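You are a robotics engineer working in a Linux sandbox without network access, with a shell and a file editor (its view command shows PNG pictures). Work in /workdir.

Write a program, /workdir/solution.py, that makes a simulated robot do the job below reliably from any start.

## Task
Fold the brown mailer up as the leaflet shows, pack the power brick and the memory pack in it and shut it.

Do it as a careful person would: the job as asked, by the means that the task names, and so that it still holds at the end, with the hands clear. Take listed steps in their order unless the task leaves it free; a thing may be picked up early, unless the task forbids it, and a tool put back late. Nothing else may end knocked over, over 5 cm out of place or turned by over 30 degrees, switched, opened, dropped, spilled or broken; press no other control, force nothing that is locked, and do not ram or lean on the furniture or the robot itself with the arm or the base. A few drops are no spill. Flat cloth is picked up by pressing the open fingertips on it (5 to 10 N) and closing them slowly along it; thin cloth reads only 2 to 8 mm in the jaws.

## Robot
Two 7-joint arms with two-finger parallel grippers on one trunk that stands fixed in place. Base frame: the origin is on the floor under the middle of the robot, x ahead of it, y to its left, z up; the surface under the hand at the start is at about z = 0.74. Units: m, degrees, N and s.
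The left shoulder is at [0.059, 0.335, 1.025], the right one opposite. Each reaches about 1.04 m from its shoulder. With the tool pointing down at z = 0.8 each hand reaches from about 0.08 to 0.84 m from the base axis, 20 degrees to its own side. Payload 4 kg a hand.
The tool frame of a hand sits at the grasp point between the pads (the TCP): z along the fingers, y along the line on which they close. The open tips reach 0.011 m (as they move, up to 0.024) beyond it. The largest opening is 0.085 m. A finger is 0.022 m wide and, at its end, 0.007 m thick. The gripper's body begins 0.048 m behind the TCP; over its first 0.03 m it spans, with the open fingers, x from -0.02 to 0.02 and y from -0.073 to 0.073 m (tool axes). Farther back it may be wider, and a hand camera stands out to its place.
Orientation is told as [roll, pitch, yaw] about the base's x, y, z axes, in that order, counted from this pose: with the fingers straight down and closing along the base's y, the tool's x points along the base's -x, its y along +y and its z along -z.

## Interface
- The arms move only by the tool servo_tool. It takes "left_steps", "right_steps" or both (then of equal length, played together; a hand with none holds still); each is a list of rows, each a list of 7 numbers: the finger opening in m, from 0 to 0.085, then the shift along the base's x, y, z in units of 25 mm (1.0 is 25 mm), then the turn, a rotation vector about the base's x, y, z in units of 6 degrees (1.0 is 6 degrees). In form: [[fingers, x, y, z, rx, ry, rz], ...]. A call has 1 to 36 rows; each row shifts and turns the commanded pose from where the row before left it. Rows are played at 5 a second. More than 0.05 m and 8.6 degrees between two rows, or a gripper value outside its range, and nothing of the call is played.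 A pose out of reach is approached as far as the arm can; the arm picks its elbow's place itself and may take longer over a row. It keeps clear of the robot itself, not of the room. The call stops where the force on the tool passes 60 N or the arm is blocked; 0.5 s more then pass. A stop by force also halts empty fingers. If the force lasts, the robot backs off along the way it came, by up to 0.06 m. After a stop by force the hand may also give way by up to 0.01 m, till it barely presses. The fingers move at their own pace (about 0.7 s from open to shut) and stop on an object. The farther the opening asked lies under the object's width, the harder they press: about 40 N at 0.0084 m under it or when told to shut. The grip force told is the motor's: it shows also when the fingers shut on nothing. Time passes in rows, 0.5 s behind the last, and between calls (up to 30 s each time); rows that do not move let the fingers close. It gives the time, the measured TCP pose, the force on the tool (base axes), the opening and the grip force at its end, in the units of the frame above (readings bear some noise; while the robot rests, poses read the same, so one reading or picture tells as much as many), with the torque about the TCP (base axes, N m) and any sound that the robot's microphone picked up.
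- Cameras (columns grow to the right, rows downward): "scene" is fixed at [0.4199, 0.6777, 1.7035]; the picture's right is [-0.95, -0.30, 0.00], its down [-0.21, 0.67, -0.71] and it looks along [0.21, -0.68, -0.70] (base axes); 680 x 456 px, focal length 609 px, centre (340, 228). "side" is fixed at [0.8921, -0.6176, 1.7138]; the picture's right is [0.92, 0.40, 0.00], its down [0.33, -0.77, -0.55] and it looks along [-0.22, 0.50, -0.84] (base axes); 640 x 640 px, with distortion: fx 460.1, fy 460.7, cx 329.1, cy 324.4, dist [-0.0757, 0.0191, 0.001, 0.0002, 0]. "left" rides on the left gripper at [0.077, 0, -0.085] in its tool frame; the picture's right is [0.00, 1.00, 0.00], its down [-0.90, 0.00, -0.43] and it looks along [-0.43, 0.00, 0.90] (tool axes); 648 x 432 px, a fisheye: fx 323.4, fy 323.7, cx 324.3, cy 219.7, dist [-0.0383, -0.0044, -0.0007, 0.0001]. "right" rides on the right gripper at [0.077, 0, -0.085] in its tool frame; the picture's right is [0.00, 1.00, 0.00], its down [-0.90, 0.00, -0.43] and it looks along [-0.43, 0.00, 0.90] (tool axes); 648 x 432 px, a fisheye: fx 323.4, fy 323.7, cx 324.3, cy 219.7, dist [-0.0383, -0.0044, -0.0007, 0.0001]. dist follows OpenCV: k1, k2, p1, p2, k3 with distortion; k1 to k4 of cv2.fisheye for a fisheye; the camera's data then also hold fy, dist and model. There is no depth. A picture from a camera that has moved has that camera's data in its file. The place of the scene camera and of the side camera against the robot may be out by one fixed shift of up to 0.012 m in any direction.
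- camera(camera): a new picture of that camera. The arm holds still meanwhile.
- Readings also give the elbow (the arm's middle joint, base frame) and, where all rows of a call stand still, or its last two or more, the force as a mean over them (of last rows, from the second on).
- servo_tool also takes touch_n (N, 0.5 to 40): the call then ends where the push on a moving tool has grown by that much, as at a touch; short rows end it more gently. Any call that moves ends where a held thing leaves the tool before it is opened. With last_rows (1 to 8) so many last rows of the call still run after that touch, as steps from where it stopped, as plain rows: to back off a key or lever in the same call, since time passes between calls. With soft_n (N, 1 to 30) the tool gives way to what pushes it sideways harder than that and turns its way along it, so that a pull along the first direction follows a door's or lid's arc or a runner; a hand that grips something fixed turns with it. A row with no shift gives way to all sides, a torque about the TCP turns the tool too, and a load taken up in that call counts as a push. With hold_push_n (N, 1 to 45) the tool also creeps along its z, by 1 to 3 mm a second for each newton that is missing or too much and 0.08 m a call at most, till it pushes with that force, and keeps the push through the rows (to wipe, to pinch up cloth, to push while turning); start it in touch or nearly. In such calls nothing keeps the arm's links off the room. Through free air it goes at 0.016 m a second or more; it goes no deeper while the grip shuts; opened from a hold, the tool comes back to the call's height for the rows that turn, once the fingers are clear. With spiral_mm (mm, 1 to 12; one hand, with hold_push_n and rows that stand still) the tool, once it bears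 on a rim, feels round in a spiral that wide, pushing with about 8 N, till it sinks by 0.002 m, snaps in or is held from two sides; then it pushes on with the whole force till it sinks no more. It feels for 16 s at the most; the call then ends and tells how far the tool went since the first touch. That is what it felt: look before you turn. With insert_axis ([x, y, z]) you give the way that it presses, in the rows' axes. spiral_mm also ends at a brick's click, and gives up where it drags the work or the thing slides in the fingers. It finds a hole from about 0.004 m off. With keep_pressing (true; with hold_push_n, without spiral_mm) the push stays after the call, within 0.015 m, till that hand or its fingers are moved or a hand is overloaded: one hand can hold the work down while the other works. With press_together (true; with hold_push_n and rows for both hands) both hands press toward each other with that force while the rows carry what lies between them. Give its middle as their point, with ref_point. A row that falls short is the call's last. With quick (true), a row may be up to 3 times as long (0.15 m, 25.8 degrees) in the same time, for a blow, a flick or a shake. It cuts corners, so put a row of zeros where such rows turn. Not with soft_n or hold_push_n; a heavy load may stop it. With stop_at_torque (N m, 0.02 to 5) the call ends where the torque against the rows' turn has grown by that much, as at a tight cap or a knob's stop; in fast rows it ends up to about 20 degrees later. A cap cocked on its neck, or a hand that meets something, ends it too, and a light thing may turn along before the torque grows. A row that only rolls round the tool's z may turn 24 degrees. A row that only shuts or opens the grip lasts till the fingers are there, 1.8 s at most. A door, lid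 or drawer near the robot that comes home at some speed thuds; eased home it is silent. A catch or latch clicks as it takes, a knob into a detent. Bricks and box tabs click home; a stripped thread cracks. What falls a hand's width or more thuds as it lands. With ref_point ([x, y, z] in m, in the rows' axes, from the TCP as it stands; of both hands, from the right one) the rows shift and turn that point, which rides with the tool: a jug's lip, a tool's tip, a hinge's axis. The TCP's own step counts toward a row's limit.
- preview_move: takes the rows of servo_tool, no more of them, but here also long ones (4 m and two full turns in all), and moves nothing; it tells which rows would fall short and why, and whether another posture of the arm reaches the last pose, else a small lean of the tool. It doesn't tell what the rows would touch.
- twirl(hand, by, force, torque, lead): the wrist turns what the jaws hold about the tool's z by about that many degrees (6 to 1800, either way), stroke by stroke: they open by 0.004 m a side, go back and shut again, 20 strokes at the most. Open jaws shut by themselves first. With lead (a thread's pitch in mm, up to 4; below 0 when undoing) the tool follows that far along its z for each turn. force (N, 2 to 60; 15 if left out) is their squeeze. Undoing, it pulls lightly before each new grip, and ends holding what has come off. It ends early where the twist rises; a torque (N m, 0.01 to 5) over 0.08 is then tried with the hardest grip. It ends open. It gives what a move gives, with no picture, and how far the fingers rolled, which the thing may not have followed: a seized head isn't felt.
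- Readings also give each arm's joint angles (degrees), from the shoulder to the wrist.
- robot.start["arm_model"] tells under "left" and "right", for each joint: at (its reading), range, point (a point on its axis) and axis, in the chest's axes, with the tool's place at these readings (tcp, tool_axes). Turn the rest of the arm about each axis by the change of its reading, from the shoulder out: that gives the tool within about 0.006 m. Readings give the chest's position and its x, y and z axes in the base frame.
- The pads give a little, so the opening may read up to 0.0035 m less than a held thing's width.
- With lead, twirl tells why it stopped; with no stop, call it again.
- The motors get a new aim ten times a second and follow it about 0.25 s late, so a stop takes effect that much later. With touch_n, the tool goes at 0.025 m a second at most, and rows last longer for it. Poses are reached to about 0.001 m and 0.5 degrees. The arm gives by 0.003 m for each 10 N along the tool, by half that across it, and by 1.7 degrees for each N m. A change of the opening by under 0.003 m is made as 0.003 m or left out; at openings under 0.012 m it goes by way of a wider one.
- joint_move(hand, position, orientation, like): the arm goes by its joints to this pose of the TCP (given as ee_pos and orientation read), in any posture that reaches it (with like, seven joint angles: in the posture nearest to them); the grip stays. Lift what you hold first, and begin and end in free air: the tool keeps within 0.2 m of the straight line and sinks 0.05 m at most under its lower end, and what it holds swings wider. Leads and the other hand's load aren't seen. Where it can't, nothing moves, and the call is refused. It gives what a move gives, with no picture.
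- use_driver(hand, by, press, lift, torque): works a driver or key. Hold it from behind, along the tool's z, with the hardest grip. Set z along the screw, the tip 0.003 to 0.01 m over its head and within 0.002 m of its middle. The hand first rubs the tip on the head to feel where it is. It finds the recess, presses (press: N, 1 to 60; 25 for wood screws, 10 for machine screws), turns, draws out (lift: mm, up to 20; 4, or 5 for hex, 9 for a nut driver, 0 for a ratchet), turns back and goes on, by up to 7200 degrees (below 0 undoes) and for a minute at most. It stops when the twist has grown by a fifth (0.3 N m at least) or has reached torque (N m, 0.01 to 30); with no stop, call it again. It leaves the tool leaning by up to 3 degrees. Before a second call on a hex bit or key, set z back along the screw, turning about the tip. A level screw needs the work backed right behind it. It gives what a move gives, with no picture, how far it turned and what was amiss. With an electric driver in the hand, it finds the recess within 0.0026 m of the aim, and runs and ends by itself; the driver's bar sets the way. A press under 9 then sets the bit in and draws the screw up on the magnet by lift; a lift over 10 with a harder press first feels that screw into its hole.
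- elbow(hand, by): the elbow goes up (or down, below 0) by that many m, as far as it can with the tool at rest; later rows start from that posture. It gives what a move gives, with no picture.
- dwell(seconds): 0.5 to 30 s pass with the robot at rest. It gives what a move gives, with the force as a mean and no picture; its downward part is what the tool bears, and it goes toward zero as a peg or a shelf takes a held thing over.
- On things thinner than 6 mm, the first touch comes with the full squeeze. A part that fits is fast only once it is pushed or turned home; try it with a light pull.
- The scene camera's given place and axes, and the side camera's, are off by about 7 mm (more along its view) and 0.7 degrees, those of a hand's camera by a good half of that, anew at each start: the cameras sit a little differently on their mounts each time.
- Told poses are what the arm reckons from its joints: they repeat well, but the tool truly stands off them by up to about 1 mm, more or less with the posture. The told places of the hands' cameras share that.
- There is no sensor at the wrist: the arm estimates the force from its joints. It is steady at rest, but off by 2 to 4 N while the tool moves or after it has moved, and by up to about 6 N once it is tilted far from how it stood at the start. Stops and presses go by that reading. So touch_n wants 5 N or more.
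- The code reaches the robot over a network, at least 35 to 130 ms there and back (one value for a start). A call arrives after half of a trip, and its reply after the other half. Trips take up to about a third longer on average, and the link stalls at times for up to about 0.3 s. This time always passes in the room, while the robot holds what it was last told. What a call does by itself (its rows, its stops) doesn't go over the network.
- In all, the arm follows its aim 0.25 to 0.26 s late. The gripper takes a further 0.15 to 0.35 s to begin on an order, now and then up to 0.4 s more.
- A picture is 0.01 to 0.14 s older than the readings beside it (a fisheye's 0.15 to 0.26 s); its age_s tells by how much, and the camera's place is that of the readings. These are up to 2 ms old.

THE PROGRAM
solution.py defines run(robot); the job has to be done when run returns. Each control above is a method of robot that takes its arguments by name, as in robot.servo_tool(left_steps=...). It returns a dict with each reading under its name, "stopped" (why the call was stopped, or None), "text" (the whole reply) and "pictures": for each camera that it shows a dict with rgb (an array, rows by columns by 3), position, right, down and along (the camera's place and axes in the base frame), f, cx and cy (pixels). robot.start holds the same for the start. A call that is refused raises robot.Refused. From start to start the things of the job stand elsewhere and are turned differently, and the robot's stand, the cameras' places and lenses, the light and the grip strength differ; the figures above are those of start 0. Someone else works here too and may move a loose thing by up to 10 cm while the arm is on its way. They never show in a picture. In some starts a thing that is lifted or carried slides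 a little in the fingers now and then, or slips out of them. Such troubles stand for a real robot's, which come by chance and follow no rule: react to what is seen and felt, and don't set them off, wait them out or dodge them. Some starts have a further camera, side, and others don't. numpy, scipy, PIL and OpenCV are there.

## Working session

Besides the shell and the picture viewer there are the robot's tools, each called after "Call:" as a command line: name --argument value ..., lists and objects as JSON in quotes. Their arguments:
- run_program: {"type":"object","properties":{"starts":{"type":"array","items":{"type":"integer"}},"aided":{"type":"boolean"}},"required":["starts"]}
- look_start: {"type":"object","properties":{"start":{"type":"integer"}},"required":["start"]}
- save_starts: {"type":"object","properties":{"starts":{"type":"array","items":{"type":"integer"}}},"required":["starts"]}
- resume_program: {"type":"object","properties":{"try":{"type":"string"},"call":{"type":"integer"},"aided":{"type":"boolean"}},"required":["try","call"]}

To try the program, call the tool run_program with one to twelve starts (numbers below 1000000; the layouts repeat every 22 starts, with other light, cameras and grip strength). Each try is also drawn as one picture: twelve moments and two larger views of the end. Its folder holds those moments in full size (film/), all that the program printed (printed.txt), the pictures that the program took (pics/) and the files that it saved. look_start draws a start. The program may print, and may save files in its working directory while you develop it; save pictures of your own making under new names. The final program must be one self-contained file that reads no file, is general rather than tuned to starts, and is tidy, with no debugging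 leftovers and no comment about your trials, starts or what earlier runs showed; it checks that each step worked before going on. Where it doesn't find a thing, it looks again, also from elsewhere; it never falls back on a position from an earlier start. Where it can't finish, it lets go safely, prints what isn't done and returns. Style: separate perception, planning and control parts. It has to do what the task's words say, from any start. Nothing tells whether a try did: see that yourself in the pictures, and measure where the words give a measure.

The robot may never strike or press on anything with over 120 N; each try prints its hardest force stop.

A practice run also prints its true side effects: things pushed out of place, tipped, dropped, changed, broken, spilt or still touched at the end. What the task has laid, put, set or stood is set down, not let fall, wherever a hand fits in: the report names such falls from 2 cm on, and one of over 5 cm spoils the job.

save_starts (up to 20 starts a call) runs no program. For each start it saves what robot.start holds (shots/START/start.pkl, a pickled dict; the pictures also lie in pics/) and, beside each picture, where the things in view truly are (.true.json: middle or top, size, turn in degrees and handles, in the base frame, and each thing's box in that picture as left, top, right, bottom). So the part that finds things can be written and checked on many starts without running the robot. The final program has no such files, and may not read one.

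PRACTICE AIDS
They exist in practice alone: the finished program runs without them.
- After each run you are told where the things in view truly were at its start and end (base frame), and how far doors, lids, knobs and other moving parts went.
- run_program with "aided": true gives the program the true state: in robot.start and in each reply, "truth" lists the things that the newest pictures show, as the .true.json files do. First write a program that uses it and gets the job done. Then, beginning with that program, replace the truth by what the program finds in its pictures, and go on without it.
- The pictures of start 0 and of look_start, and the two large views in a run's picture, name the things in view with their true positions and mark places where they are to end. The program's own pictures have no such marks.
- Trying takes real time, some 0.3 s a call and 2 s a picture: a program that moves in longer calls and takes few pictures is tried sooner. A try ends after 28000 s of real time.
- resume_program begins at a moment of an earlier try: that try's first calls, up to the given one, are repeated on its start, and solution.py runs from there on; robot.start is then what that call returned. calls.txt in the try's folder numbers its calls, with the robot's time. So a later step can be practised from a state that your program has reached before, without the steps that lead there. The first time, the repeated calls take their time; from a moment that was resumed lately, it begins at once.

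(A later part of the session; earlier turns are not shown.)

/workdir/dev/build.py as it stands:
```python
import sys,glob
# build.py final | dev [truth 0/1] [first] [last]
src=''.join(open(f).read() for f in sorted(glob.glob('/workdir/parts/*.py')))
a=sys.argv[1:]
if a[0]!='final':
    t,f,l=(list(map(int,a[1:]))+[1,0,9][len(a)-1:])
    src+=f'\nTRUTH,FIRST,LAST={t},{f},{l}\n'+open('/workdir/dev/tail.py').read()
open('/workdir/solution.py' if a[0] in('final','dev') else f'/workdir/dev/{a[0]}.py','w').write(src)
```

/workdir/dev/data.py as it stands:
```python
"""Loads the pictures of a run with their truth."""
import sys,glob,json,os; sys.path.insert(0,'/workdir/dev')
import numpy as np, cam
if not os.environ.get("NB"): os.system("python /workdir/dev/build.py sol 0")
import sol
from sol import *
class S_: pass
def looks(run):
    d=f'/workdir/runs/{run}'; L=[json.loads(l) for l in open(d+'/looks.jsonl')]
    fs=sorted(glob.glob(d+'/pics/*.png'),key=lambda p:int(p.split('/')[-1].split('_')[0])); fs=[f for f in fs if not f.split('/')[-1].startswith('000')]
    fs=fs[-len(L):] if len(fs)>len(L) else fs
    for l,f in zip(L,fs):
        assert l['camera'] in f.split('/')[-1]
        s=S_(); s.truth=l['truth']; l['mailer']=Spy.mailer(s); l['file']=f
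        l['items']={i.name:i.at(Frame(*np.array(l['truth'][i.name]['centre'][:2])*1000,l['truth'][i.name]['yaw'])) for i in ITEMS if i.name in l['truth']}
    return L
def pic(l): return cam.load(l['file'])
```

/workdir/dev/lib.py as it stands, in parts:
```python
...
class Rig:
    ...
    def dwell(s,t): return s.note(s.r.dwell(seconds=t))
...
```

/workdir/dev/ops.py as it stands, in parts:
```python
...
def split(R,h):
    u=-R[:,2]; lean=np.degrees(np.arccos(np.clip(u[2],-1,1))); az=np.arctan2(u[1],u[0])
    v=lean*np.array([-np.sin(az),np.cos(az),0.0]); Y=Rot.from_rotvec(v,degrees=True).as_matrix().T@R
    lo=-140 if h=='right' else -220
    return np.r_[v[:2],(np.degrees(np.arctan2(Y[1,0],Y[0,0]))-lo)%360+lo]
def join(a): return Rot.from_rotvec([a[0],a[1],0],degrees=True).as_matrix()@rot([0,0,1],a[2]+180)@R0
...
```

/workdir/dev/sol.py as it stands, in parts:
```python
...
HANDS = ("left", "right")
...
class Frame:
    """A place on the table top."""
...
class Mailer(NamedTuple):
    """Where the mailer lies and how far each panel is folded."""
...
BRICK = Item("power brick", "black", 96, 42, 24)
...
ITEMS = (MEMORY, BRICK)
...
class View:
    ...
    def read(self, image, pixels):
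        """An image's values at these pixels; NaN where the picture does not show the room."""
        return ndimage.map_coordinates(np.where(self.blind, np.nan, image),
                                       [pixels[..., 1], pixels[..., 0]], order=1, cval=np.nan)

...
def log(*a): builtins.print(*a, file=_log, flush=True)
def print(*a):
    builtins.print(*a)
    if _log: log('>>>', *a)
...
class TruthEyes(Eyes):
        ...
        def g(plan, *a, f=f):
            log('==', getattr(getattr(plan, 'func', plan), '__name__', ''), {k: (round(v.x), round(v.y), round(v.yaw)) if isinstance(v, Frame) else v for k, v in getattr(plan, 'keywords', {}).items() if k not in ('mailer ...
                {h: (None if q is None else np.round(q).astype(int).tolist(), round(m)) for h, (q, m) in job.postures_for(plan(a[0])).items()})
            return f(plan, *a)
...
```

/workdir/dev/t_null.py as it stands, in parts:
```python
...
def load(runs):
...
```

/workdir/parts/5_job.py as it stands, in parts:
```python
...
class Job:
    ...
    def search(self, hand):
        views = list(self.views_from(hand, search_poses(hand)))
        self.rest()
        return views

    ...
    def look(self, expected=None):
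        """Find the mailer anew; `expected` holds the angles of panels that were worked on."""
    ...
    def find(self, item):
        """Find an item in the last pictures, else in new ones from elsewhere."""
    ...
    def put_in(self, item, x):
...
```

```bash
cd /workdir && cat > /tmp/c.py <<'E'
import glob,re,collections
C=collections.Counter()
for run in sorted(glob.glob('/workdir/runs/0[5-8]*_start*')):
    try: L=open(run+'/log.txt').read().split('\n')
    except OSError: continue
    hand=None
    for l in L:
        if l.startswith('== '):
            hand=l.split("'hand': '")[1][0].upper() if 'plan_inner_wall' in l else None; n=0
        if hand and l.startswith('   !'): n+=l.count('click')
        if hand and l.startswith('  look'):
            t=l.split(' q')[0]; g=lambda k:int((re.search(rf' {hand}{k}=(-?\d+)',t) or [0,0])[1])
            home=g('O')>=85 and g('T')>=80 and g('I')>=80
            e=re.findall(rf' ({hand}[OTI][+-]\d+)',l)
            C[n,home]+=1
            if not home or n!=2 or any(abs(int(x[2:]))>9 for x in e): print(run.split('/')[-1],hand,'clicks',n,g('O'),g('T'),g('I'),e)
            hand=None
print(C)
E
python /tmp/c.py | tail -45; cat dev/finds.py | head -30
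```

```text
051_start0 R clicks 0 44 0 0 []
051_start0 R clicks 0 54 40 60 []
051_start0 R clicks 0 47 67 10 []
052_start1 R clicks 0 44 0 0 []
052_start1 L clicks 0 42 0 0 []
052_start3 R clicks 0 44 0 0 []
052_start3 L clicks 0 42 0 0 []
052_start9 R clicks 0 45 0 0 []
052_start9 L clicks 0 39 0 0 []
054_start0 R clicks 0 44 0 0 []
054_start0 L clicks 0 43 0 0 []
054_start10 R clicks 0 45 0 0 []
054_start10 L clicks 0 44 0 0 []
054_start4 R clicks 0 45 0 0 []
054_start4 L clicks 0 42 0 0 []
054_start6 R clicks 0 45 0 0 []
054_start6 L clicks 0 42 0 0 []
055_start14 R clicks 0 44 38 62 ['RT+17', 'RI-18']
069_start12 R clicks 2 90 93 86 ['RT-10', 'RI+8']
069_start14 L clicks 2 90 94 86 ['LI+10']
070_start15 L clicks 2 90 93 86 ['LT-27']
070_start17 R clicks 0 90 61 119 []
070_start19 L clicks 2 90 93 86 ['LT-15', 'LI-9']
070_start20 R clicks 0 90 -31 157 []
075_start17 R clicks 0 53 20 64 ['RO-3', 'RT+18', 'RI-15']
075_start17 R clicks 0 18 -10 41 []
077_start17 R clicks 0 50 43 64 ['RT+10', 'RI-10']
077_start17 R clicks 0 51 43 66 ['RT+9', 'RI-10']
077_start17 R clicks 0 49 43 67 ['RT+11', 'RI-11']
078_start22 R clicks 2 90 93 86 ['RT-10', 'RI+9']
078_start24 R clicks 2 90 93 86 ['RT-10', 'RI+9']
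078_start25 R clicks 2 90 93 86 ['RT-10', 'RI+8']
084_start48 L clicks 2 90 93 86 ['LT-20']
084_start49 R clicks 2 90 93 86 ['RT-11', 'RI+8']
084_start49 L clicks 2 90 92 87 ['LT+10', 'LI-3']
084_start50 R clicks 0 90 71 103 ['RT+17', 'RI-20']
084_start50 R clicks 0 52 47 66 ['RT-18', 'RI+20']
084_start56 R clicks 2 90 93 86 ['RT-9', 'RI+16']
084_start58 R clicks 0 52 56 47 []
084_start58 R clicks 2 90 93 86 ['RI+10']
Counter({(2, True): 68, (0, False): 28})
import sys; sys.path.insert(0,'/workdir/dev')
from data import *
from builtins import print
def finds(run):
    L={l['n']:l for l in looks(run)}; out=[]
    for line in open(f'/workdir/runs/{run}/finds.jsonl'):
        f=json.loads(line); f['looks']=[L[n] for n in sorted(k for k in L if k<=f['n'])[-f['views']:]]; f['true']=f['looks'][-1]['mailer']; f['prior']=Mailer(Frame(*f['frame']),f['angles']); f['run']=run; out.append(f)
    return out
import functools
@functools.lru_cache(None)
def tones_of(run):
    e=Eyes()
    for l in looks(run)[:2]: e.view(l['camera'],pic(l))
    return e.tones
def views_of(f):
    e=Eyes(); e.mounts={h:np.array(v) for h,v in f['mounts'].items()}; e.tones=tones_of(f['run'])
    return e,[e.view(l['camera'],pic(l)) for l in f['looks']]
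def draw(f,views,mailers,scale=1,layer=None):
    ims=[]
    for l,v in zip(f['looks'],views):
        im=np.ascontiguousarray(pic(l)['rgb'][...,::-1]) if layer is None else cv2.cvtColor(np.uint8(np.clip(layer(v),0,1)*255*~v.blind),cv2.COLOR_GRAY2BGR)
        im=cv2.resize(im,None,fx=scale,fy=scale,interpolation=cv2.INTER_CUBIC)
        for m,c in zip(mailers,((0,255,0),(255,0,255),(255,255,0))):
            for p in visible_edges(v,m).pixels: cv2.circle(im,tuple(np.rint((p+0.5)*scale-0.5).astype(int).tolist()),0 if scale<2 else 1,c,-1)
        ims.append(im)
    return ims
if __name__=='__main__':
    F=[f for f in finds(sys.argv[1]) if f['views']==2]; idx=list(map(int,sys.argv[2:]))
    if not idx: print([(i,list(map(short,f['expected']))) for i,f in enumerate(F)])
    else:
```

```bash
cd /workdir && ls runs/088_start130/pics/*.png | xargs -n1 basename | sed 's/.png//; s/_left/L/; s/_right/R/' | tr '\n' ' '; echo; ls runs/088_start134/pics/*.png | xargs -n1 basename | sed 's/.png//; s/_left/L/; s/_right/R/' | tail -28| tr '\n' ' '; cat > /tmp/s.py <<'E'
import glob,re
for run in sorted(glob.glob('/workdir/runs/0[5-8]*_start*')):
    try: L=open(run+'/log.txt').read().split('\n')
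    except OSError: continue
    tag='';o=[];k=0
    for i,l in enumerate(L):
        if l.startswith('== '): tag=l.split()[1]; k=0
        if l.startswith('['): k+=1; last=l
        if 'does not hold' in l and tag in('plan_packing','plan_parking'): o.append(f'{tag[5:9]}#{k}:'+' '.join(last.split()[3:6]))
    if o: print(run.split('/')[-1],' | '.join(o))
E
echo; python /tmp/s.py
```

```text
000L 000R 000_scene 000_side 005L 006R 009L 011R 016L 019L 023L 029R 031R 035R 041L 055L 056R 064L 066R 073R 087L 088R 102L 103R 132L 133R 145L 146R 152R 169L 170R 177L 194L 195R 222L 223R 250L 251R 257R 303L 304R 311L 332L 333R 335R 344L 345R 347R 353R 363L 364R 373L 374R 376L 383L 384R 386L 395L 396R 398L 409L 410R 412L 422L 423R 425L 435L 436R 438L 445L 455L 456R 461R 471L 472R 478L 488L 489R 494R 508L 509R 514R 529L 530R 
335R 342L 362L 363R 365R 371R 381L 382R 391L 392R 395L 402L 411L 412R 418R 428L 429R 435L 445L 446R 459L 460R 465R 479L 480R 486R 499L 500R 
052_start0 park#4:L5(-311,189,10) f[1,0,5] g36
052_start9 pack#6:L18(-94,-35,109) f[1,0,0] g34 | pack#3:L5(-159,-63,26) f[-5,-7,37] g34 | pack#3:L5(-145,-77,29) f[-1,-5,32] g68 | pack#6:L35(-130,-44,109) f[1,-3,0] g34
054_start4 park#3:R5(-30,492,15) f[3,-2,22] g45
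054_start6 park#5:L20(-346,42,44) f[0,0,-1] g33 | park#3:L5(-341,42,4) f[-1,1,0] g34 | park#4:L2(-307,-10,44) f[0,0,-2] g36 | pack#4:L5(-270,152,102) f[-1,1,-3] g33
055_start11 park#5:L2(-321,100,47) f[1,-2,-2] g34
070_start18 pack#3:R5(403,142,21) f[1,-5,19] g46
078_start23 pack#6:L12(-270,22,50) f[-1,0,-1] g33
078_start26 park#5:L32(-149,-273,43) f[1,1,-1] g32
078_start27 park#5:L36(-518,40,47) f[1,1,0] g33
078_start31 park#5:L31(-200,249,43) f[-1,0,-1] g32
084_start57 pack#7:R9(16,-2,86) f[2,-3,1] g40
084_start58 park#5:L36(-254,204,44) f[0,-1,0] g33
```

```bash
cd /workdir && cat > /tmp/m.py <<'E'
import cv2,numpy as np,sys
r='/workdir/runs/088_start130/pics/'
n=['376_left','383_left','386_left','395_left','398_left','409_left','412_left','422_left','425_left','435_left','438_left','455_left']
I=[cv2.putText(cv2.resize(cv2.imread(r+a+'.png'),(432,288),interpolation=cv2.INTER_AREA),a,(5,20),0,.6,(0,0,255),2) for a in n]
cv2.imwrite('/workdir/view/m130.png',np.vstack([np.hstack(I[i:i+4]) for i in range(0,12,4)]))
E
python /tmp/m.py; grep -n -B6 -A14 "does not hold" runs/084_start57/log.txt | cut -c1-170 | tail -22
```

```text
309-[302] 776s servo R2(300,147,48) f[0,-2,1] g51 e-291 | 
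310-[303] 777s servo R1(300,148,49) f[0,-2,1] g51 e-291 | 
311-[304] 781s servo R18(260,-16,52) f[1,-1,1] g51 e-352 | (545.7,29.0,-92.7)
312-  slid 1.4 true 0.1 z -0.7 
313-[306] 784s servo R9(16,-2,86) f[2,-3,1] g40 e-222 | 
314-   ! stopped in row 9 (right hand): the held thing left the tool; the commanded pose is now the measured one
315:>>> Trying again: the right hand does not hold what it should
316-[307] 785s servo R4(17,-2,85) f[2,-3,1] g40 e-222 | 
317-[308] 787s servo R5(15,-30,171) f[1,-1,-2] g40 e-242 | 
318-[309] 788s servo L4(-223,-58,270) f[0,1,1] g0 e357 | 
319-[310] 796s servo R36(238,-35,263) f[0,-2,-1] g0 e-330 | (545.7,29.0,-93.0)
320-[311] 797s servo R4(239,-35,269) f[-1,-3,-3] g0 e-329 | 
321-  look (545.7,29.0,-93.0) front=90 back=89 LFE=90 LBE=90 LO=90 LT=93 LI=86 RFE=90 RBE=90 RO=90 RT=93 RI=86 q0.99 ERR [-0.2 +0.1 +0.3] LBE-5 LI+5 RFE-4 RT-5 RI+5
322-  item memory pack [0.533, -0.025, 0.752] -4.0  ERR [+4.0 -1.0 -6.0] 0 
323-  item memory pack [0.533, -0.025, 0.752] -4.0  ERR [+4.0 -1.0 -6.0] 0 
324-  item power brick [0.775, 0.367, 0.752] 48.0  ERR [-1.0 -4.5 +2.0] 0 
325-== plan_packing {'x': -16, 'heading': 180, 'lean': 18} {'left': (None, 90), 'right': (None, 97)}
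326-[314] 806s servo L29(-343,208,127) f[0,-1,0] g81 e409 | 
327-  item power brick [0.775, 0.367, 0.752] 48.0  ERR [-1.5 +0.0 -1.0] 0 
328-[316] 808s servo L5(-347,209,17) f[1,-2,0] g81 e423 | 
329-[317] 810s servo L5(-349,210,8) f[0,-3,1] g42 e423 | 
```

View /workdir/view/m130.png

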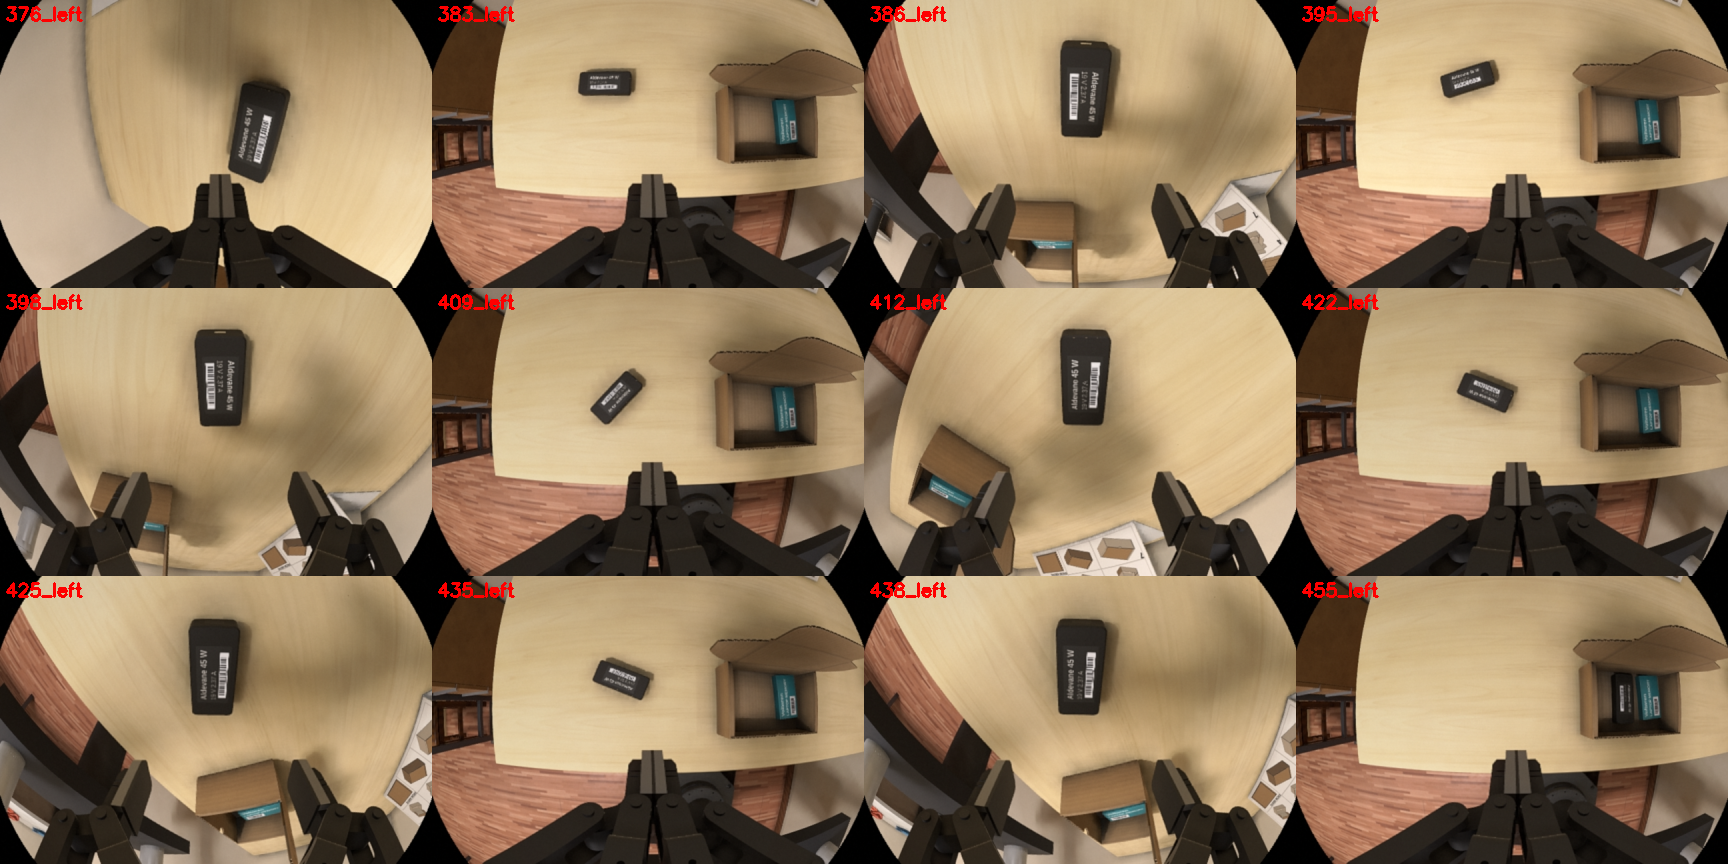

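```bash
cd /workdir && python - <<'E'
import glob
P=[p.split('/')[-1][:-4] for p in sorted(glob.glob('runs/088_start130/pics/*.png')) if '/000_' not in p]
L=open('runs/088_start130/calls.txt').read().split('\n'); i=0; o=[]
for l in L:
    w=l.split()
    if not w: continue
    t=''
    if w[3]=='camera': t=P[i]; i+=1
    if 322<=int(w[0])<=400: o.append(f"{w[0]}:{w[1]}{' '+t if t else '' if w[3]=='servo_tool' else ' '+w[3]}")
print(', '.join(o))
E
dev/exp.sh <<'E'
def run(robot):
    spy, job = setup2(robot, '088_start130')
    job.mailer = true_mailer(spy); job.look()
    job.items = {}
    for i in ITEMS: job.find(i)
    old = job.arms.servo
    def servo(rows):
        try: return old(rows)
        finally: log('      grip', job.arms.reading['left_gripper_force'], job.arms.reading['left_gripper_width'], job.arms.reading.get('heard'))
    job.arms.servo = servo
    job.put_in(job.items[BRICK.name], -16)
E
```

```text
322:798.1, 323:799.6, 324:801.0, 325:808.8, 326:810.6, 327:810.6 373_left, 328:810.8 374_right, 329:819.8, 330:819.9 376_left, 331:822.2, 332:825.8, 333:827.3, 334:831.9, 335:833.3, 336:833.3 383_left, 337:833.5 384_right, 338:839.8, 339:839.9 386_left, 340:841.6, 341:843.7, 342:844.7, 343:845.2, 344:846.5, 345:848.1, 346:852.7, 347:854.0, 348:854.1 395_left, 349:854.2 396_right, 350:860.9, 351:861.0 398_left, 352:862.7, 353:865.1, 354:866.0, 355:866.8, 356:873.4, 357:874.7, 358:876.3, 359:879.9, 360:881.2, 361:881.3 409_left, 362:881.4 410_right, 363:889.4, 364:889.4 412_left, 365:891.2, 366:893.6, 367:894.7, 368:895.5, 369:899.3, 370:900.7, 371:902.2, 372:905.2, 373:906.6, 374:906.6 422_left, 375:906.8 423_right, 376:912.3, 377:912.4 425_left, 378:914.1, 379:916.5, 380:917.4, 381:918.1, 382:919.4, 383:921.1, 384:925.1, 385:926.5, 386:926.5 435_left, 387:926.6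 436_right, 388:932.2, 389:932.3 438_left, 390:934.0, 391:936.1, 392:937.1, 393:937.9, 394:945.6, 395:948.6, 396:948.7 445_left, 397:951.1, 398:952.6, 399:953.8, 400:955.9
```

Call:
resume_program --try "088_start130" --call 337 --aided true

```text
start 130: the program crashed; ended at 852 s after 15 calls; force stops 0; side effects: none; picture: runs/089_start130/film.png
truly, at the start (base frame, m): brown mailer middle [0.601, -0.012, 0.741], turned -99.0 degrees; power brick middle [0.654, 0.311, 0.752], turned 150.0 degrees; brown mailer inside top [0.605, -0.012, 0.743], turned -99.0 degrees; memory pack middle [0.761, -0.362, 0.749], turned -40.0 degrees; brown mailer right inner wall middle [0.569, -0.221, 0.741], turned to 0.0 degrees (shut 90.0, open 0.0); brown mailer right wall top middle [0.575, -0.184, 0.741], turned to 0.0 degrees (shut 90.0, open 0.0); brown mailer right front ear middle [0.489, -0.123, 0.741], turned to -0.0 degrees (shut 90.0, open 0.0); brown mailer right outer wall middle [0.58, -0.148, 0.741], turned to 0.0 degrees (shut 90.0, open 0.0); brown mailer right back ear middle [0.675, -0.152, 0.741], turned to 0.0 degrees (shut 90.0, open 0.0); brown mailer left front ear middle [0.527, 0.129, 0.741], turned to -0.0 degrees (shut 90.0, open 0.0); brown mailer front wall middle [0.507, 0.003, 0.741], turned to 0.0 degrees (shut 90.0, open 0.0); brown mailer left outer wall middle [0.622, 0.124, 0.741], turned to 0.0 degrees (shut 90.0, open 0.0); brown mailer left wall top middle [0.628, 0.161, 0.741], turned to 0.0 degrees (shut 90.0, open 0.0); brown mailer left inner wall middle [0.633, 0.198, 0.741], turned to 0.0 degrees (shut 90.0, open 0.0); brown mailer back wall middle [0.696, -0.026, 0.741], turned to -0.0 degrees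 (shut 90.0, open 0.0); brown mailer right lid wing middle [0.771, -0.156, 0.741], turned to 0.0 degrees (shut 90.0, open 0.0)
truly, at the end (base frame, m): brown mailer middle [0.551, 0.037, 0.741], turned -89.0 degrees; power brick middle [0.625, 0.349, 0.752], turned -92.0 degrees; brown mailer inside top [0.555, 0.037, 0.743], turned -89.0 degrees; memory pack middle [0.563, -0.017, 0.752], turned 6.0 degrees; brown mailer left lid wing middle [0.613, 0.156, 0.87], turned to -0.7 degrees (shut 90.0, open 0.0); brown mailer right lid wing middle [0.618, -0.079, 0.87], turned to 0.0 degrees (shut 90.0, open 0.0); brown mailer tuck flap middle [0.618, 0.038, 0.96], turned to 1.0 degrees (shut 90.0, open 0.0); brown mailer left wall top middle [0.549, 0.137, 0.809], turned to 93.4 degrees (shut 90.0, open 0.0); brown mailer right wall top middle [0.554, -0.063, 0.809], turned to 92.0 degrees (shut 90.0, open 0.0); brown mailer left outer wall middle [0.549, 0.14, 0.776], turned to 89.6 degrees (shut 90.0, open 0.0); brown mailer right outer wall middle [0.554, -0.067, 0.776], turned to 89.6 degrees (shut 90.0, open 0.0); brown mailer left front ear middle [0.515, 0.136, 0.774], turned to 89.5 degrees (shut 90.0, open 0.0); brown mailer right front ear middle [0.52, -0.064, 0.774], turned to 89.5 degrees (shut 90.0, open 0.0); brown mailer left inner wall middle [0.549, 0.133, 0.776], turned to 86.0 degrees (shut 90.0, open 0.0); brown mailer right inner wall middle [0.553, -0.059, 0.776], turned to 87.4 degrees (shut 90.0, open 0.0); brown mailer lid middle [0.616, 0.038, 0.869], turned to -0.8 degrees (shut 90.0, open 0.0)
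truly, parts that move: brown mailer right inner wall turns from 90 (shut) to 0 (open) degrees: 0 at the start, 0 to 110.4 on the way, 87.4 at the end; brown mailer right wall top turns from 90 (shut) to 0 (open) degrees: 0 at the start, 0 to 98.1 on the way, 92 at the end; brown mailer right front ear turns from 90 (shut) to 0 (open) degrees: -0 at the start, -2.3 to 147.8 on the way, 89.5 at the end; brown mailer right outer wall turns from 90 (shut) to 0 (open) degrees: 0 at the start, 0 to 93 on the way, 89.6 at the end; brown mailer right back ear turns from 90 (shut) to 0 (open) degrees: 0 at the start, -1 to 146.2 on the way, 89.5 at the end; brown mailer left front ear turns from 90 (shut) to 0 (open) degrees: -0 at the start, -2.3 to 151.5 on the way, 89.5 at the end; brown mailer front wall turns from 90 (shut) to 0 (open) degrees: 0 at the start, 0 to 135.6 on the way, 90 at the end; brown mailer left outer wall turns from 90 (shut) to 0 (open) degrees: 0 at the start, -0.1 to 90.4 on the way, 89.6 at the end
Traceback (most recent call last):
  File "solution.py", line 2365, in run
    job.mailer = true_mailer(spy); job.look()
                                   ~~~~~~~~^^
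  File "solution.py", line 1982, in look
    raise Trouble("the mailer is not to be seen")
<run_path>.Trouble: the mailer is not to be seen
```

```bash
cd /workdir && grep "look" runs/089_start130/log.txt | cut -c1-220; dev/exp.sh <<'E'
def run(robot):
    spy, job = setup2(robot, '088_start130')
    A = {'front': 89, 'back': 89}
    for h in HANDS: A.update({f'{h} outer': 90, f'{h} top': 92, f'{h} inner': 87, f'{h} front ear': 89, f'{h} back ear': 89})
    job.mailer = Mailer(Frame(551, 37, -89), A); job.look()
    job.items = {}
    for i in ITEMS: job.find(i)
    old = job.arms.servo
    def servo(rows):
        try: return old(rows)
        finally: log('      grip', job.arms.reading['left_gripper_force'], job.arms.reading['left_gripper_width'], job.arms.reading.get('heard'))
    job.arms.servo = servo
    job.put_in(job.items[BRICK.name], -16)
E
```

```text
  look (551.3,37.0,-89.0) LFE=90 LBE=90 LO=90 LT=93 LI=86 RFE=90 RO=90 RT=92 RI=87 NONE
  look (551.3,37.0,-89.0) front=90 back=89 LFE=90 LBE=90 LO=90 LT=93 LI=86 RFE=90 RBE=90 RO=90 RT=92 RI=87 NONE
```

Call:
resume_program --try "088_start130" --call 337 --aided true

```text
start 130: the program ran to its end; ended at 882 s after 23 calls; force stops 0; side effects: none; picture: runs/090_start130/film.png
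truly, at the start (base frame, m): brown mailer middle [0.601, -0.012, 0.741], turned -99.0 degrees; power brick middle [0.654, 0.311, 0.752], turned 150.0 degrees; brown mailer inside top [0.605, -0.012, 0.743], turned -99.0 degrees; memory pack middle [0.761, -0.362, 0.749], turned -40.0 degrees; brown mailer right inner wall middle [0.569, -0.221, 0.741], turned to 0.0 degrees (shut 90.0, open 0.0); brown mailer right wall top middle [0.575, -0.184, 0.741], turned to 0.0 degrees (shut 90.0, open 0.0); brown mailer right front ear middle [0.489, -0.123, 0.741], turned to -0.0 degrees (shut 90.0, open 0.0); brown mailer right outer wall middle [0.58, -0.148, 0.741], turned to 0.0 degrees (shut 90.0, open 0.0); brown mailer right back ear middle [0.675, -0.152, 0.741], turned to 0.0 degrees (shut 90.0, open 0.0); brown mailer left front ear middle [0.527, 0.129, 0.741], turned to -0.0 degrees (shut 90.0, open 0.0); brown mailer front wall middle [0.507, 0.003, 0.741], turned to 0.0 degrees (shut 90.0, open 0.0); brown mailer left outer wall middle [0.622, 0.124, 0.741], turned to 0.0 degrees (shut 90.0, open 0.0); brown mailer left wall top middle [0.628, 0.161, 0.741], turned to 0.0 degrees (shut 90.0, open 0.0); brown mailer left inner wall middle [0.633, 0.198, 0.741], turned to 0.0 degrees (shut 90.0, open 0.0); brown mailer back wall middle [0.696, -0.026, 0.741], turned to -0.0 degrees (shut 90.0, open 0.0); brown mailer right lid wing middle [0.771, -0.156, 0.741], turned to 0.0 degrees (shut 90.0, open 0.0)
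truly, at the end (base frame, m): brown mailer middle [0.551, 0.037, 0.741], turned -89.0 degrees; power brick middle [0.557, 0.053, 0.755], turned 1.0 degrees; brown mailer inside top [0.555, 0.037, 0.743], turned -89.0 degrees; memory pack middle [0.563, -0.017, 0.752], turned 6.0 degrees; brown mailer left lid wing middle [0.613, 0.156, 0.87], turned to -0.7 degrees (shut 90.0, open 0.0); brown mailer right lid wing middle [0.618, -0.079, 0.87], turned to 0.0 degrees (shut 90.0, open 0.0); brown mailer right wall top middle [0.554, -0.063, 0.809], turned to 92.0 degrees (shut 90.0, open 0.0); brown mailer left wall top middle [0.549, 0.137, 0.809], turned to 93.4 degrees (shut 90.0, open 0.0); brown mailer tuck flap middle [0.617, 0.038, 0.96], turned to 1.0 degrees (shut 90.0, open 0.0); brown mailer right front ear middle [0.52, -0.064, 0.774], turned to 89.5 degrees (shut 90.0, open 0.0); brown mailer right outer wall middle [0.554, -0.067, 0.776], turned to 89.6 degrees (shut 90.0, open 0.0); brown mailer left front ear middle [0.515, 0.136, 0.774], turned to 89.5 degrees (shut 90.0, open 0.0); brown mailer left outer wall middle [0.549, 0.14, 0.776], turned to 89.6 degrees (shut 90.0, open 0.0); brown mailer right inner wall middle [0.553, -0.059, 0.776], turned to 87.4 degrees (shut 90.0, open 0.0); brown mailer left inner wall middle [0.549, 0.133, 0.776], turned to 86.0 degrees (shut 90.0, open 0.0); brown mailer right back ear middle [0.588, -0.062, 0.775], turned to 89.5 degrees (shut 90.0, open 0.0)
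truly, parts that move: brown mailer right inner wall turns from 90 (shut) to 0 (open) degrees: 0 at the start, 0 to 87.4 on the way, 87.4 at the end; brown mailer right wall top turns from 90 (shut) to 0 (open) degrees: 0 at the start, 0 to 92 on the way, 92 at the end; brown mailer right front ear turns from 90 (shut) to 0 (open) degrees: -0 at the start, -0 to 89.5 on the way, 89.5 at the end; brown mailer right outer wall turns from 90 (shut) to 0 (open) degrees: 0 at the start, 0 to 89.6 on the way, 89.6 at the end; brown mailer right back ear turns from 90 (shut) to 0 (open) degrees: 0 at the start, 0 to 89.5 on the way, 89.5 at the end; brown mailer left front ear turns from 90 (shut) to 0 (open) degrees: -0 at the start, -0 to 89.5 on the way, 89.5 at the end; brown mailer front wall turns from 90 (shut) to 0 (open) degrees: 0 at the start, 0 to 90 on the way, 90 at the end; brown mailer left outer wall turns from 90 (shut) to 0 (open) degrees: 0 at the start, 0 to 89.6 on the way, 89.6 at the end
```

```bash
cd /workdir && cut -c1-150 runs/090_start130/log.txt | paste -sd'\n' | sed -e ':a;N;$!ba;s/\n      grip/ grip/g' | tail -48
```

```text
[1] 837s servo L4(-232,-46,270) f[-1,0,0] g0 e341 | (551.3,37.0,-89.0) LFE=90 LBE=90 LO=90 LT=93 LI=86 RFE=90 RBE=90 RO=90 RT=92 RI=87
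[2] 838s servo R4(228,-54,270) f[0,1,3] g0 e-320 | 
  look (551.3,37.0,-89.0) LFE=90 LBE=90 LO=90 LT=93 LI=86 RFE=90 RBE=90 RO=90 RT=92 RI=87 q0.99 ERR [-0.5 -0.3 +0.5] LT-3
  item memory pack [0.563, -0.017, 0.752] 6.0  ERR [-0.5 -0.5 +0.0] 0 
  item power brick [0.625, 0.349, 0.752] -92.0  ERR [+0.5 -3.5 +2.0] 0 
  item power brick [0.625, 0.349, 0.752] -92.0  ERR [+0.5 -3.5 +2.0] 0 
== plan_packing {'x': -16, 'heading': 0, 'lean': 18} {'left': (None, 84), 'right': (None, 95)}
[5] 846s servo L23(-311,80,126) f[-2,0,2] g80 e405 |  grip 0.0 0.0796 None
  item power brick [0.625, 0.349, 0.752] -92.0  ERR [+0.5 -1.5 +0.0] 0 
[7] 847s servo L5(-312,79,16) f[0,0,-2] g80 e419 |  grip 0.1 0.08 None
[8] 850s servo L5(-309,79,8) f[0,0,-1] g42 e418 |  grip 25.3 0.042 None
[9] 850s servo L2(-308,79,48) f[1,1,0] g42 e412 |  grip 25.0 0.042 None
[10] 851s servo L1(-308,79,48) f[1,1,1] g42 e413 |  grip 24.8 0.042 None
[11] 859s servo L36(-272,12,52) f[0,1,-2] g42 e467 | (551.3,36.9,-88.9) front=90 back=89 grip 25.5 0.042 None
[12] 862s servo L15(-259,-12,53) f[-1,0,-2] g42 e458 |  grip 24.9 0.042 None
  slid 0.4 true 1.6 z 3.9 
[14] 865s servo L9(-15,-1,83) f[-1,0,-1] g42 e299 | (551.4,37.0,-88.7) grip 26.1 0.042 None
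[15] 866s servo L4(-15,7,21) f[-2,0,-1] g42 e281 |  grip 25.2 0.042 None
[16] 868s servo L3(-15,7,11) f[-1,-1,0] g42 e278 |  grip 25.1 0.042 None
[17] 870s servo L5(-15,7,12) f[-1,-1,0] g50 e278 |  grip 0.1 0.0496 None
[18] 871s servo L6(-16,-33,136) f[0,1,1] g50 e311 | (551.3,36.9,-88.9) grip 0.1 0.0496 None
[19] 879s servo L36(-233,-43,261) f[-1,0,0] g0 e355 | (551.3,37.0,-89.0) grip 22.6 0.0 None
[20] 881s servo L5(-233,-45,270) f[0,2,-1] g0 e350 |  grip 22.6 0.0 None
[21] 882s servo R4(228,-53,270) f[1,-1,3] g0 e-319 |  grip 22.7 0.0 None
  look (551.3,37.0,-89.0) front=90 back=89 LFE=90 LBE=90 LO=90 LT=93 LI=86 RFE=90 RBE=90 RO=90 RT=92 RI=87 q0.98 ERR [-0.4 -0.8 +0.4] LT-4 LI-3
  item power brick [0.557, 0.053, 0.755] 1.0  ERR [-6.0 -2.5 -1.0] 0 
  item power brick [0.557, 0.053, 0.755] 1.0  ERR [-6.0 -2.5 -1.0] 0 
```

```bash
cd /workdir && tail -2 runs/084_start57/calls.txt; dev/exp.sh <<'E'
def run(robot):
    robot.dwell(seconds=0.5)
E
cat > /tmp/m.py <<'E'
import cv2,numpy as np,sys
r='/workdir/runs/088_start134/pics/'
n=['402_left','411_left','412_right','480_right','499_left','500_right']
I=[cv2.putText(cv2.imread(r+a+'.png'),a,(5,20),0,.6,(0,0,255),2) for a in n]
cv2.imwrite('/workdir/view/m134.png',cv2.resize(np.vstack([np.hstack(I[i:i+3]) for i in range(0,6,3)]),None,fx=.8,fy=.8,interpolation=cv2.INTER_AREA))
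E
python /tmp/m.py; ls runs/088_start134/pics/*.png | xargs -n1 basename | sed 's/.png//; s/_left/L/; s/_right/R/' | tail -22| tr '\n' ' '
```

```text
399 1034.5 s camera
400 1034.7 s camera
381L 382R 391L 392R 395L 402L 411L 412R 418R 428L 429R 435L 445L 446R 459L 460R 465R 479L 480R 486R 499L 500R 
```

View /workdir/view/m134.png

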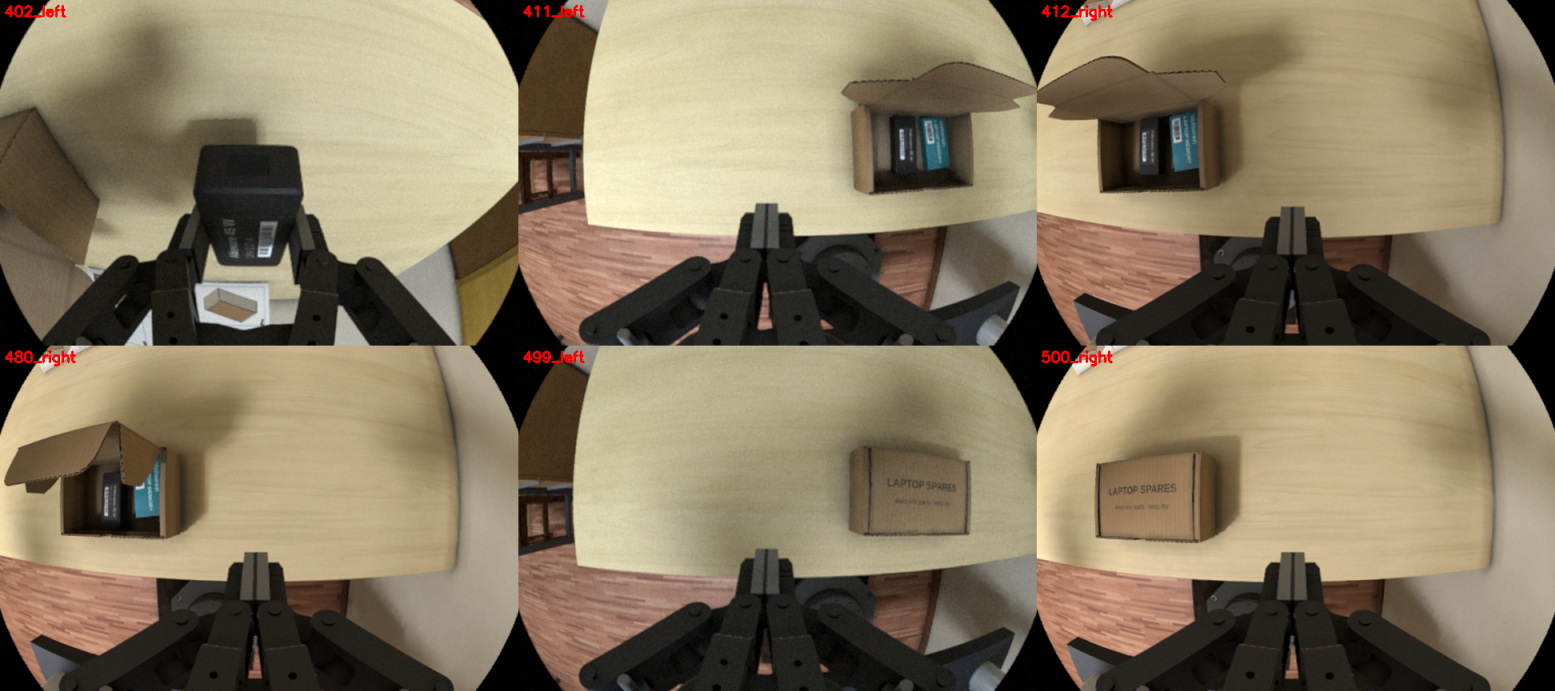

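```bash
cd /workdir && cat > /tmp/m.py <<'E'
import cv2,numpy as np,sys
r='/workdir/runs/088_start134/pics/'
n=['412_right','429_right','446_right','460_right']
I=[cv2.putText(cv2.resize(cv2.imread(r+a+'.png')[40:300,:330],None,fx=1.15,fy=1.15),a,(5,20),0,.6,(0,0,255),2) for a in n]
cv2.imwrite('/workdir/view/m134.png',np.hstack(I))
E
python /tmp/m.py; python - <<'E'
import json
for a in ['412_right','429_right','446_right','460_right']: print(a,json.load(open(f'/workdir/runs/088_start134/pics/{a}.json'))['position'])
E
```

```text
412_right [0.5373, -0.1655, 1.1394]
429_right [0.5378, -0.1652, 1.1387]
446_right [0.5351, -0.1527, 1.1395]
460_right [0.5322, -0.1951, 1.1401]
```

View /workdir/view/m134.png

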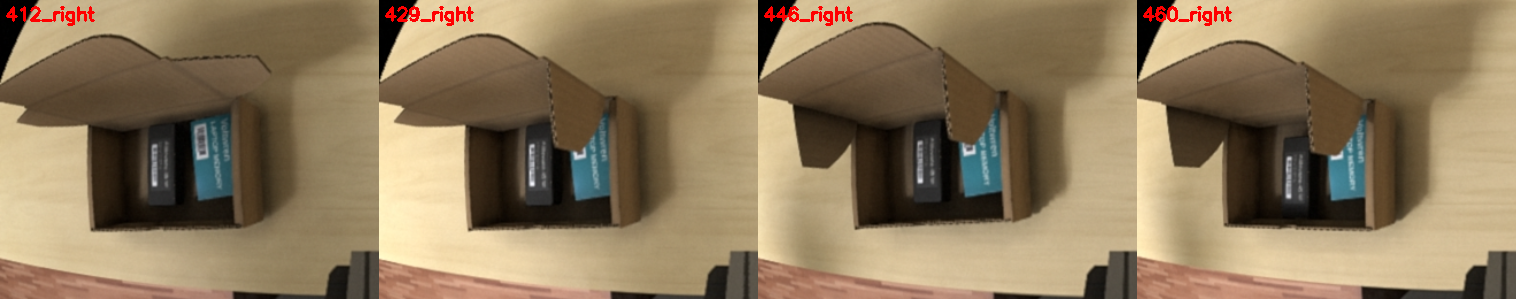

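Call:
resume_program --try "084_start57" --call 400 --aided true

```text
start 57: the program ran to its end; ended at 1036 s after 1 calls; force stops 0; side effects: none; picture: runs/091_start57/film.png
truly, at the start (base frame, m): brown mailer middle [0.566, 0.066, 0.741], turned -131.0 degrees; power brick middle [0.646, 0.382, 0.752], turned -108.0 degrees; brown mailer inside top [0.569, 0.064, 0.743], turned -131.0 degrees; memory pack middle [0.813, -0.275, 0.749], turned -63.0 degrees; brown mailer left front ear middle [0.579, 0.224, 0.741], turned to -0.0 degrees (shut 90.0, open 0.0); brown mailer front wall middle [0.494, 0.129, 0.741], turned to 0.0 degrees (shut 90.0, open 0.0); brown mailer left outer wall middle [0.657, 0.17, 0.741], turned to 0.0 degrees (shut 90.0, open 0.0); brown mailer left wall top middle [0.681, 0.198, 0.741], turned to 0.0 degrees (shut 90.0, open 0.0); brown mailer right front ear middle [0.411, 0.032, 0.741], turned to -0.0 degrees (shut 90.0, open 0.0); brown mailer left inner wall middle [0.705, 0.226, 0.741], turned to 0.0 degrees (shut 90.0, open 0.0); brown mailer left back ear middle [0.721, 0.1, 0.741], turned to 0.0 degrees (shut 90.0, open 0.0); brown mailer right outer wall middle [0.476, -0.037, 0.741], turned to 0.0 degrees (shut 90.0, open 0.0); brown mailer back wall middle [0.638, 0.003, 0.741], turned to -0.0 degrees (shut 90.0, open 0.0); brown mailer right wall top middle [0.451, -0.065, 0.741], turned to 0.0 degrees (shut 90.0, open 0.0); brown mailer right back ear middle [0.553, -0.092, 0.741], turned to 0.0 degrees (shut 90.0, open 0.0); brown mailer right inner wall middle [0.427, -0.093, 0.741], turned to 0.0 degrees (shut 90.0, open 0.0)
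truly, at the end (base frame, m): brown mailer middle [0.545, 0.029, 0.741], turned -94.0 degrees; power brick middle [0.555, 0.045, 0.755], turned -5.0 degrees; brown mailer inside top [0.549, 0.029, 0.743], turned -94.0 degrees; memory pack middle [0.532, -0.025, 0.752], turned -6.0 degrees; brown mailer right wall top middle [0.539, -0.071, 0.809], turned to 93.2 degrees (shut 90.0, open 0.0); brown mailer left wall top middle [0.551, 0.129, 0.809], turned to 92.8 degrees (shut 90.0, open 0.0); brown mailer left front ear middle [0.517, 0.131, 0.775], turned to 89.5 degrees (shut 90.0, open 0.0); brown mailer right front ear middle [0.504, -0.068, 0.775], turned to 89.5 degrees (shut 90.0, open 0.0); brown mailer right outer wall middle [0.538, -0.074, 0.776], turned to 89.6 degrees (shut 90.0, open 0.0); brown mailer right lid wing middle [0.54, -0.062, 0.782], turned to 92.3 degrees (shut 90.0, open 0.0); brown mailer right inner wall middle [0.539, -0.067, 0.776], turned to 86.2 degrees (shut 90.0, open 0.0); brown mailer left outer wall middle [0.551, 0.133, 0.776], turned to 89.6 degrees (shut 90.0, open 0.0); brown mailer left lid wing middle [0.551, 0.12, 0.782], turned to 93.2 degrees (shut 90.0, open 0.0); brown mailer left inner wall middle [0.551, 0.125, 0.776], turned to 86.6 degrees (shut 90.0, open 0.0); brown mailer right back ear middle [0.572, -0.073, 0.774], turned to 89.6 degrees (shut 90.0, open 0.0); brown mailer left back ear middle [0.584, 0.127, 0.774], turned to 89.6 degrees (shut 90.0, open 0.0)
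truly, parts that move: brown mailer left front ear turns from 90 (shut) to 0 (open) degrees: -0 at the start, -0.3 to 150.4 on the way, 89.5 at the end; brown mailer front wall turns from 90 (shut) to 0 (open) degrees: 0 at the start, 0 to 134.2 on the way, 89.2 at the end; brown mailer left outer wall turns from 90 (shut) to 0 (open) degrees: 0 at the start, -0.1 to 90.4 on the way, 89.6 at the end; brown mailer left wall top turns from 90 (shut) to 0 (open) degrees: 0 at the start, 0 to 98.9 on the way, 92.8 at the end; brown mailer right front ear turns from 90 (shut) to 0 (open) degrees: -0 at the start, -0.3 to 147 on the way, 89.5 at the end; brown mailer left inner wall turns from 90 (shut) to 0 (open) degrees: 0 at the start, 0 to 108.8 on the way, 86.6 at the end; brown mailer left back ear turns from 90 (shut) to 0 (open) degrees: 0 at the start, -3.6 to 152.3 on the way, 89.6 at the end; brown mailer right outer wall turns from 90 (shut) to 0 (open) degrees: 0 at the start, 0 to 93.3 on the way, 89.6 at the end
```

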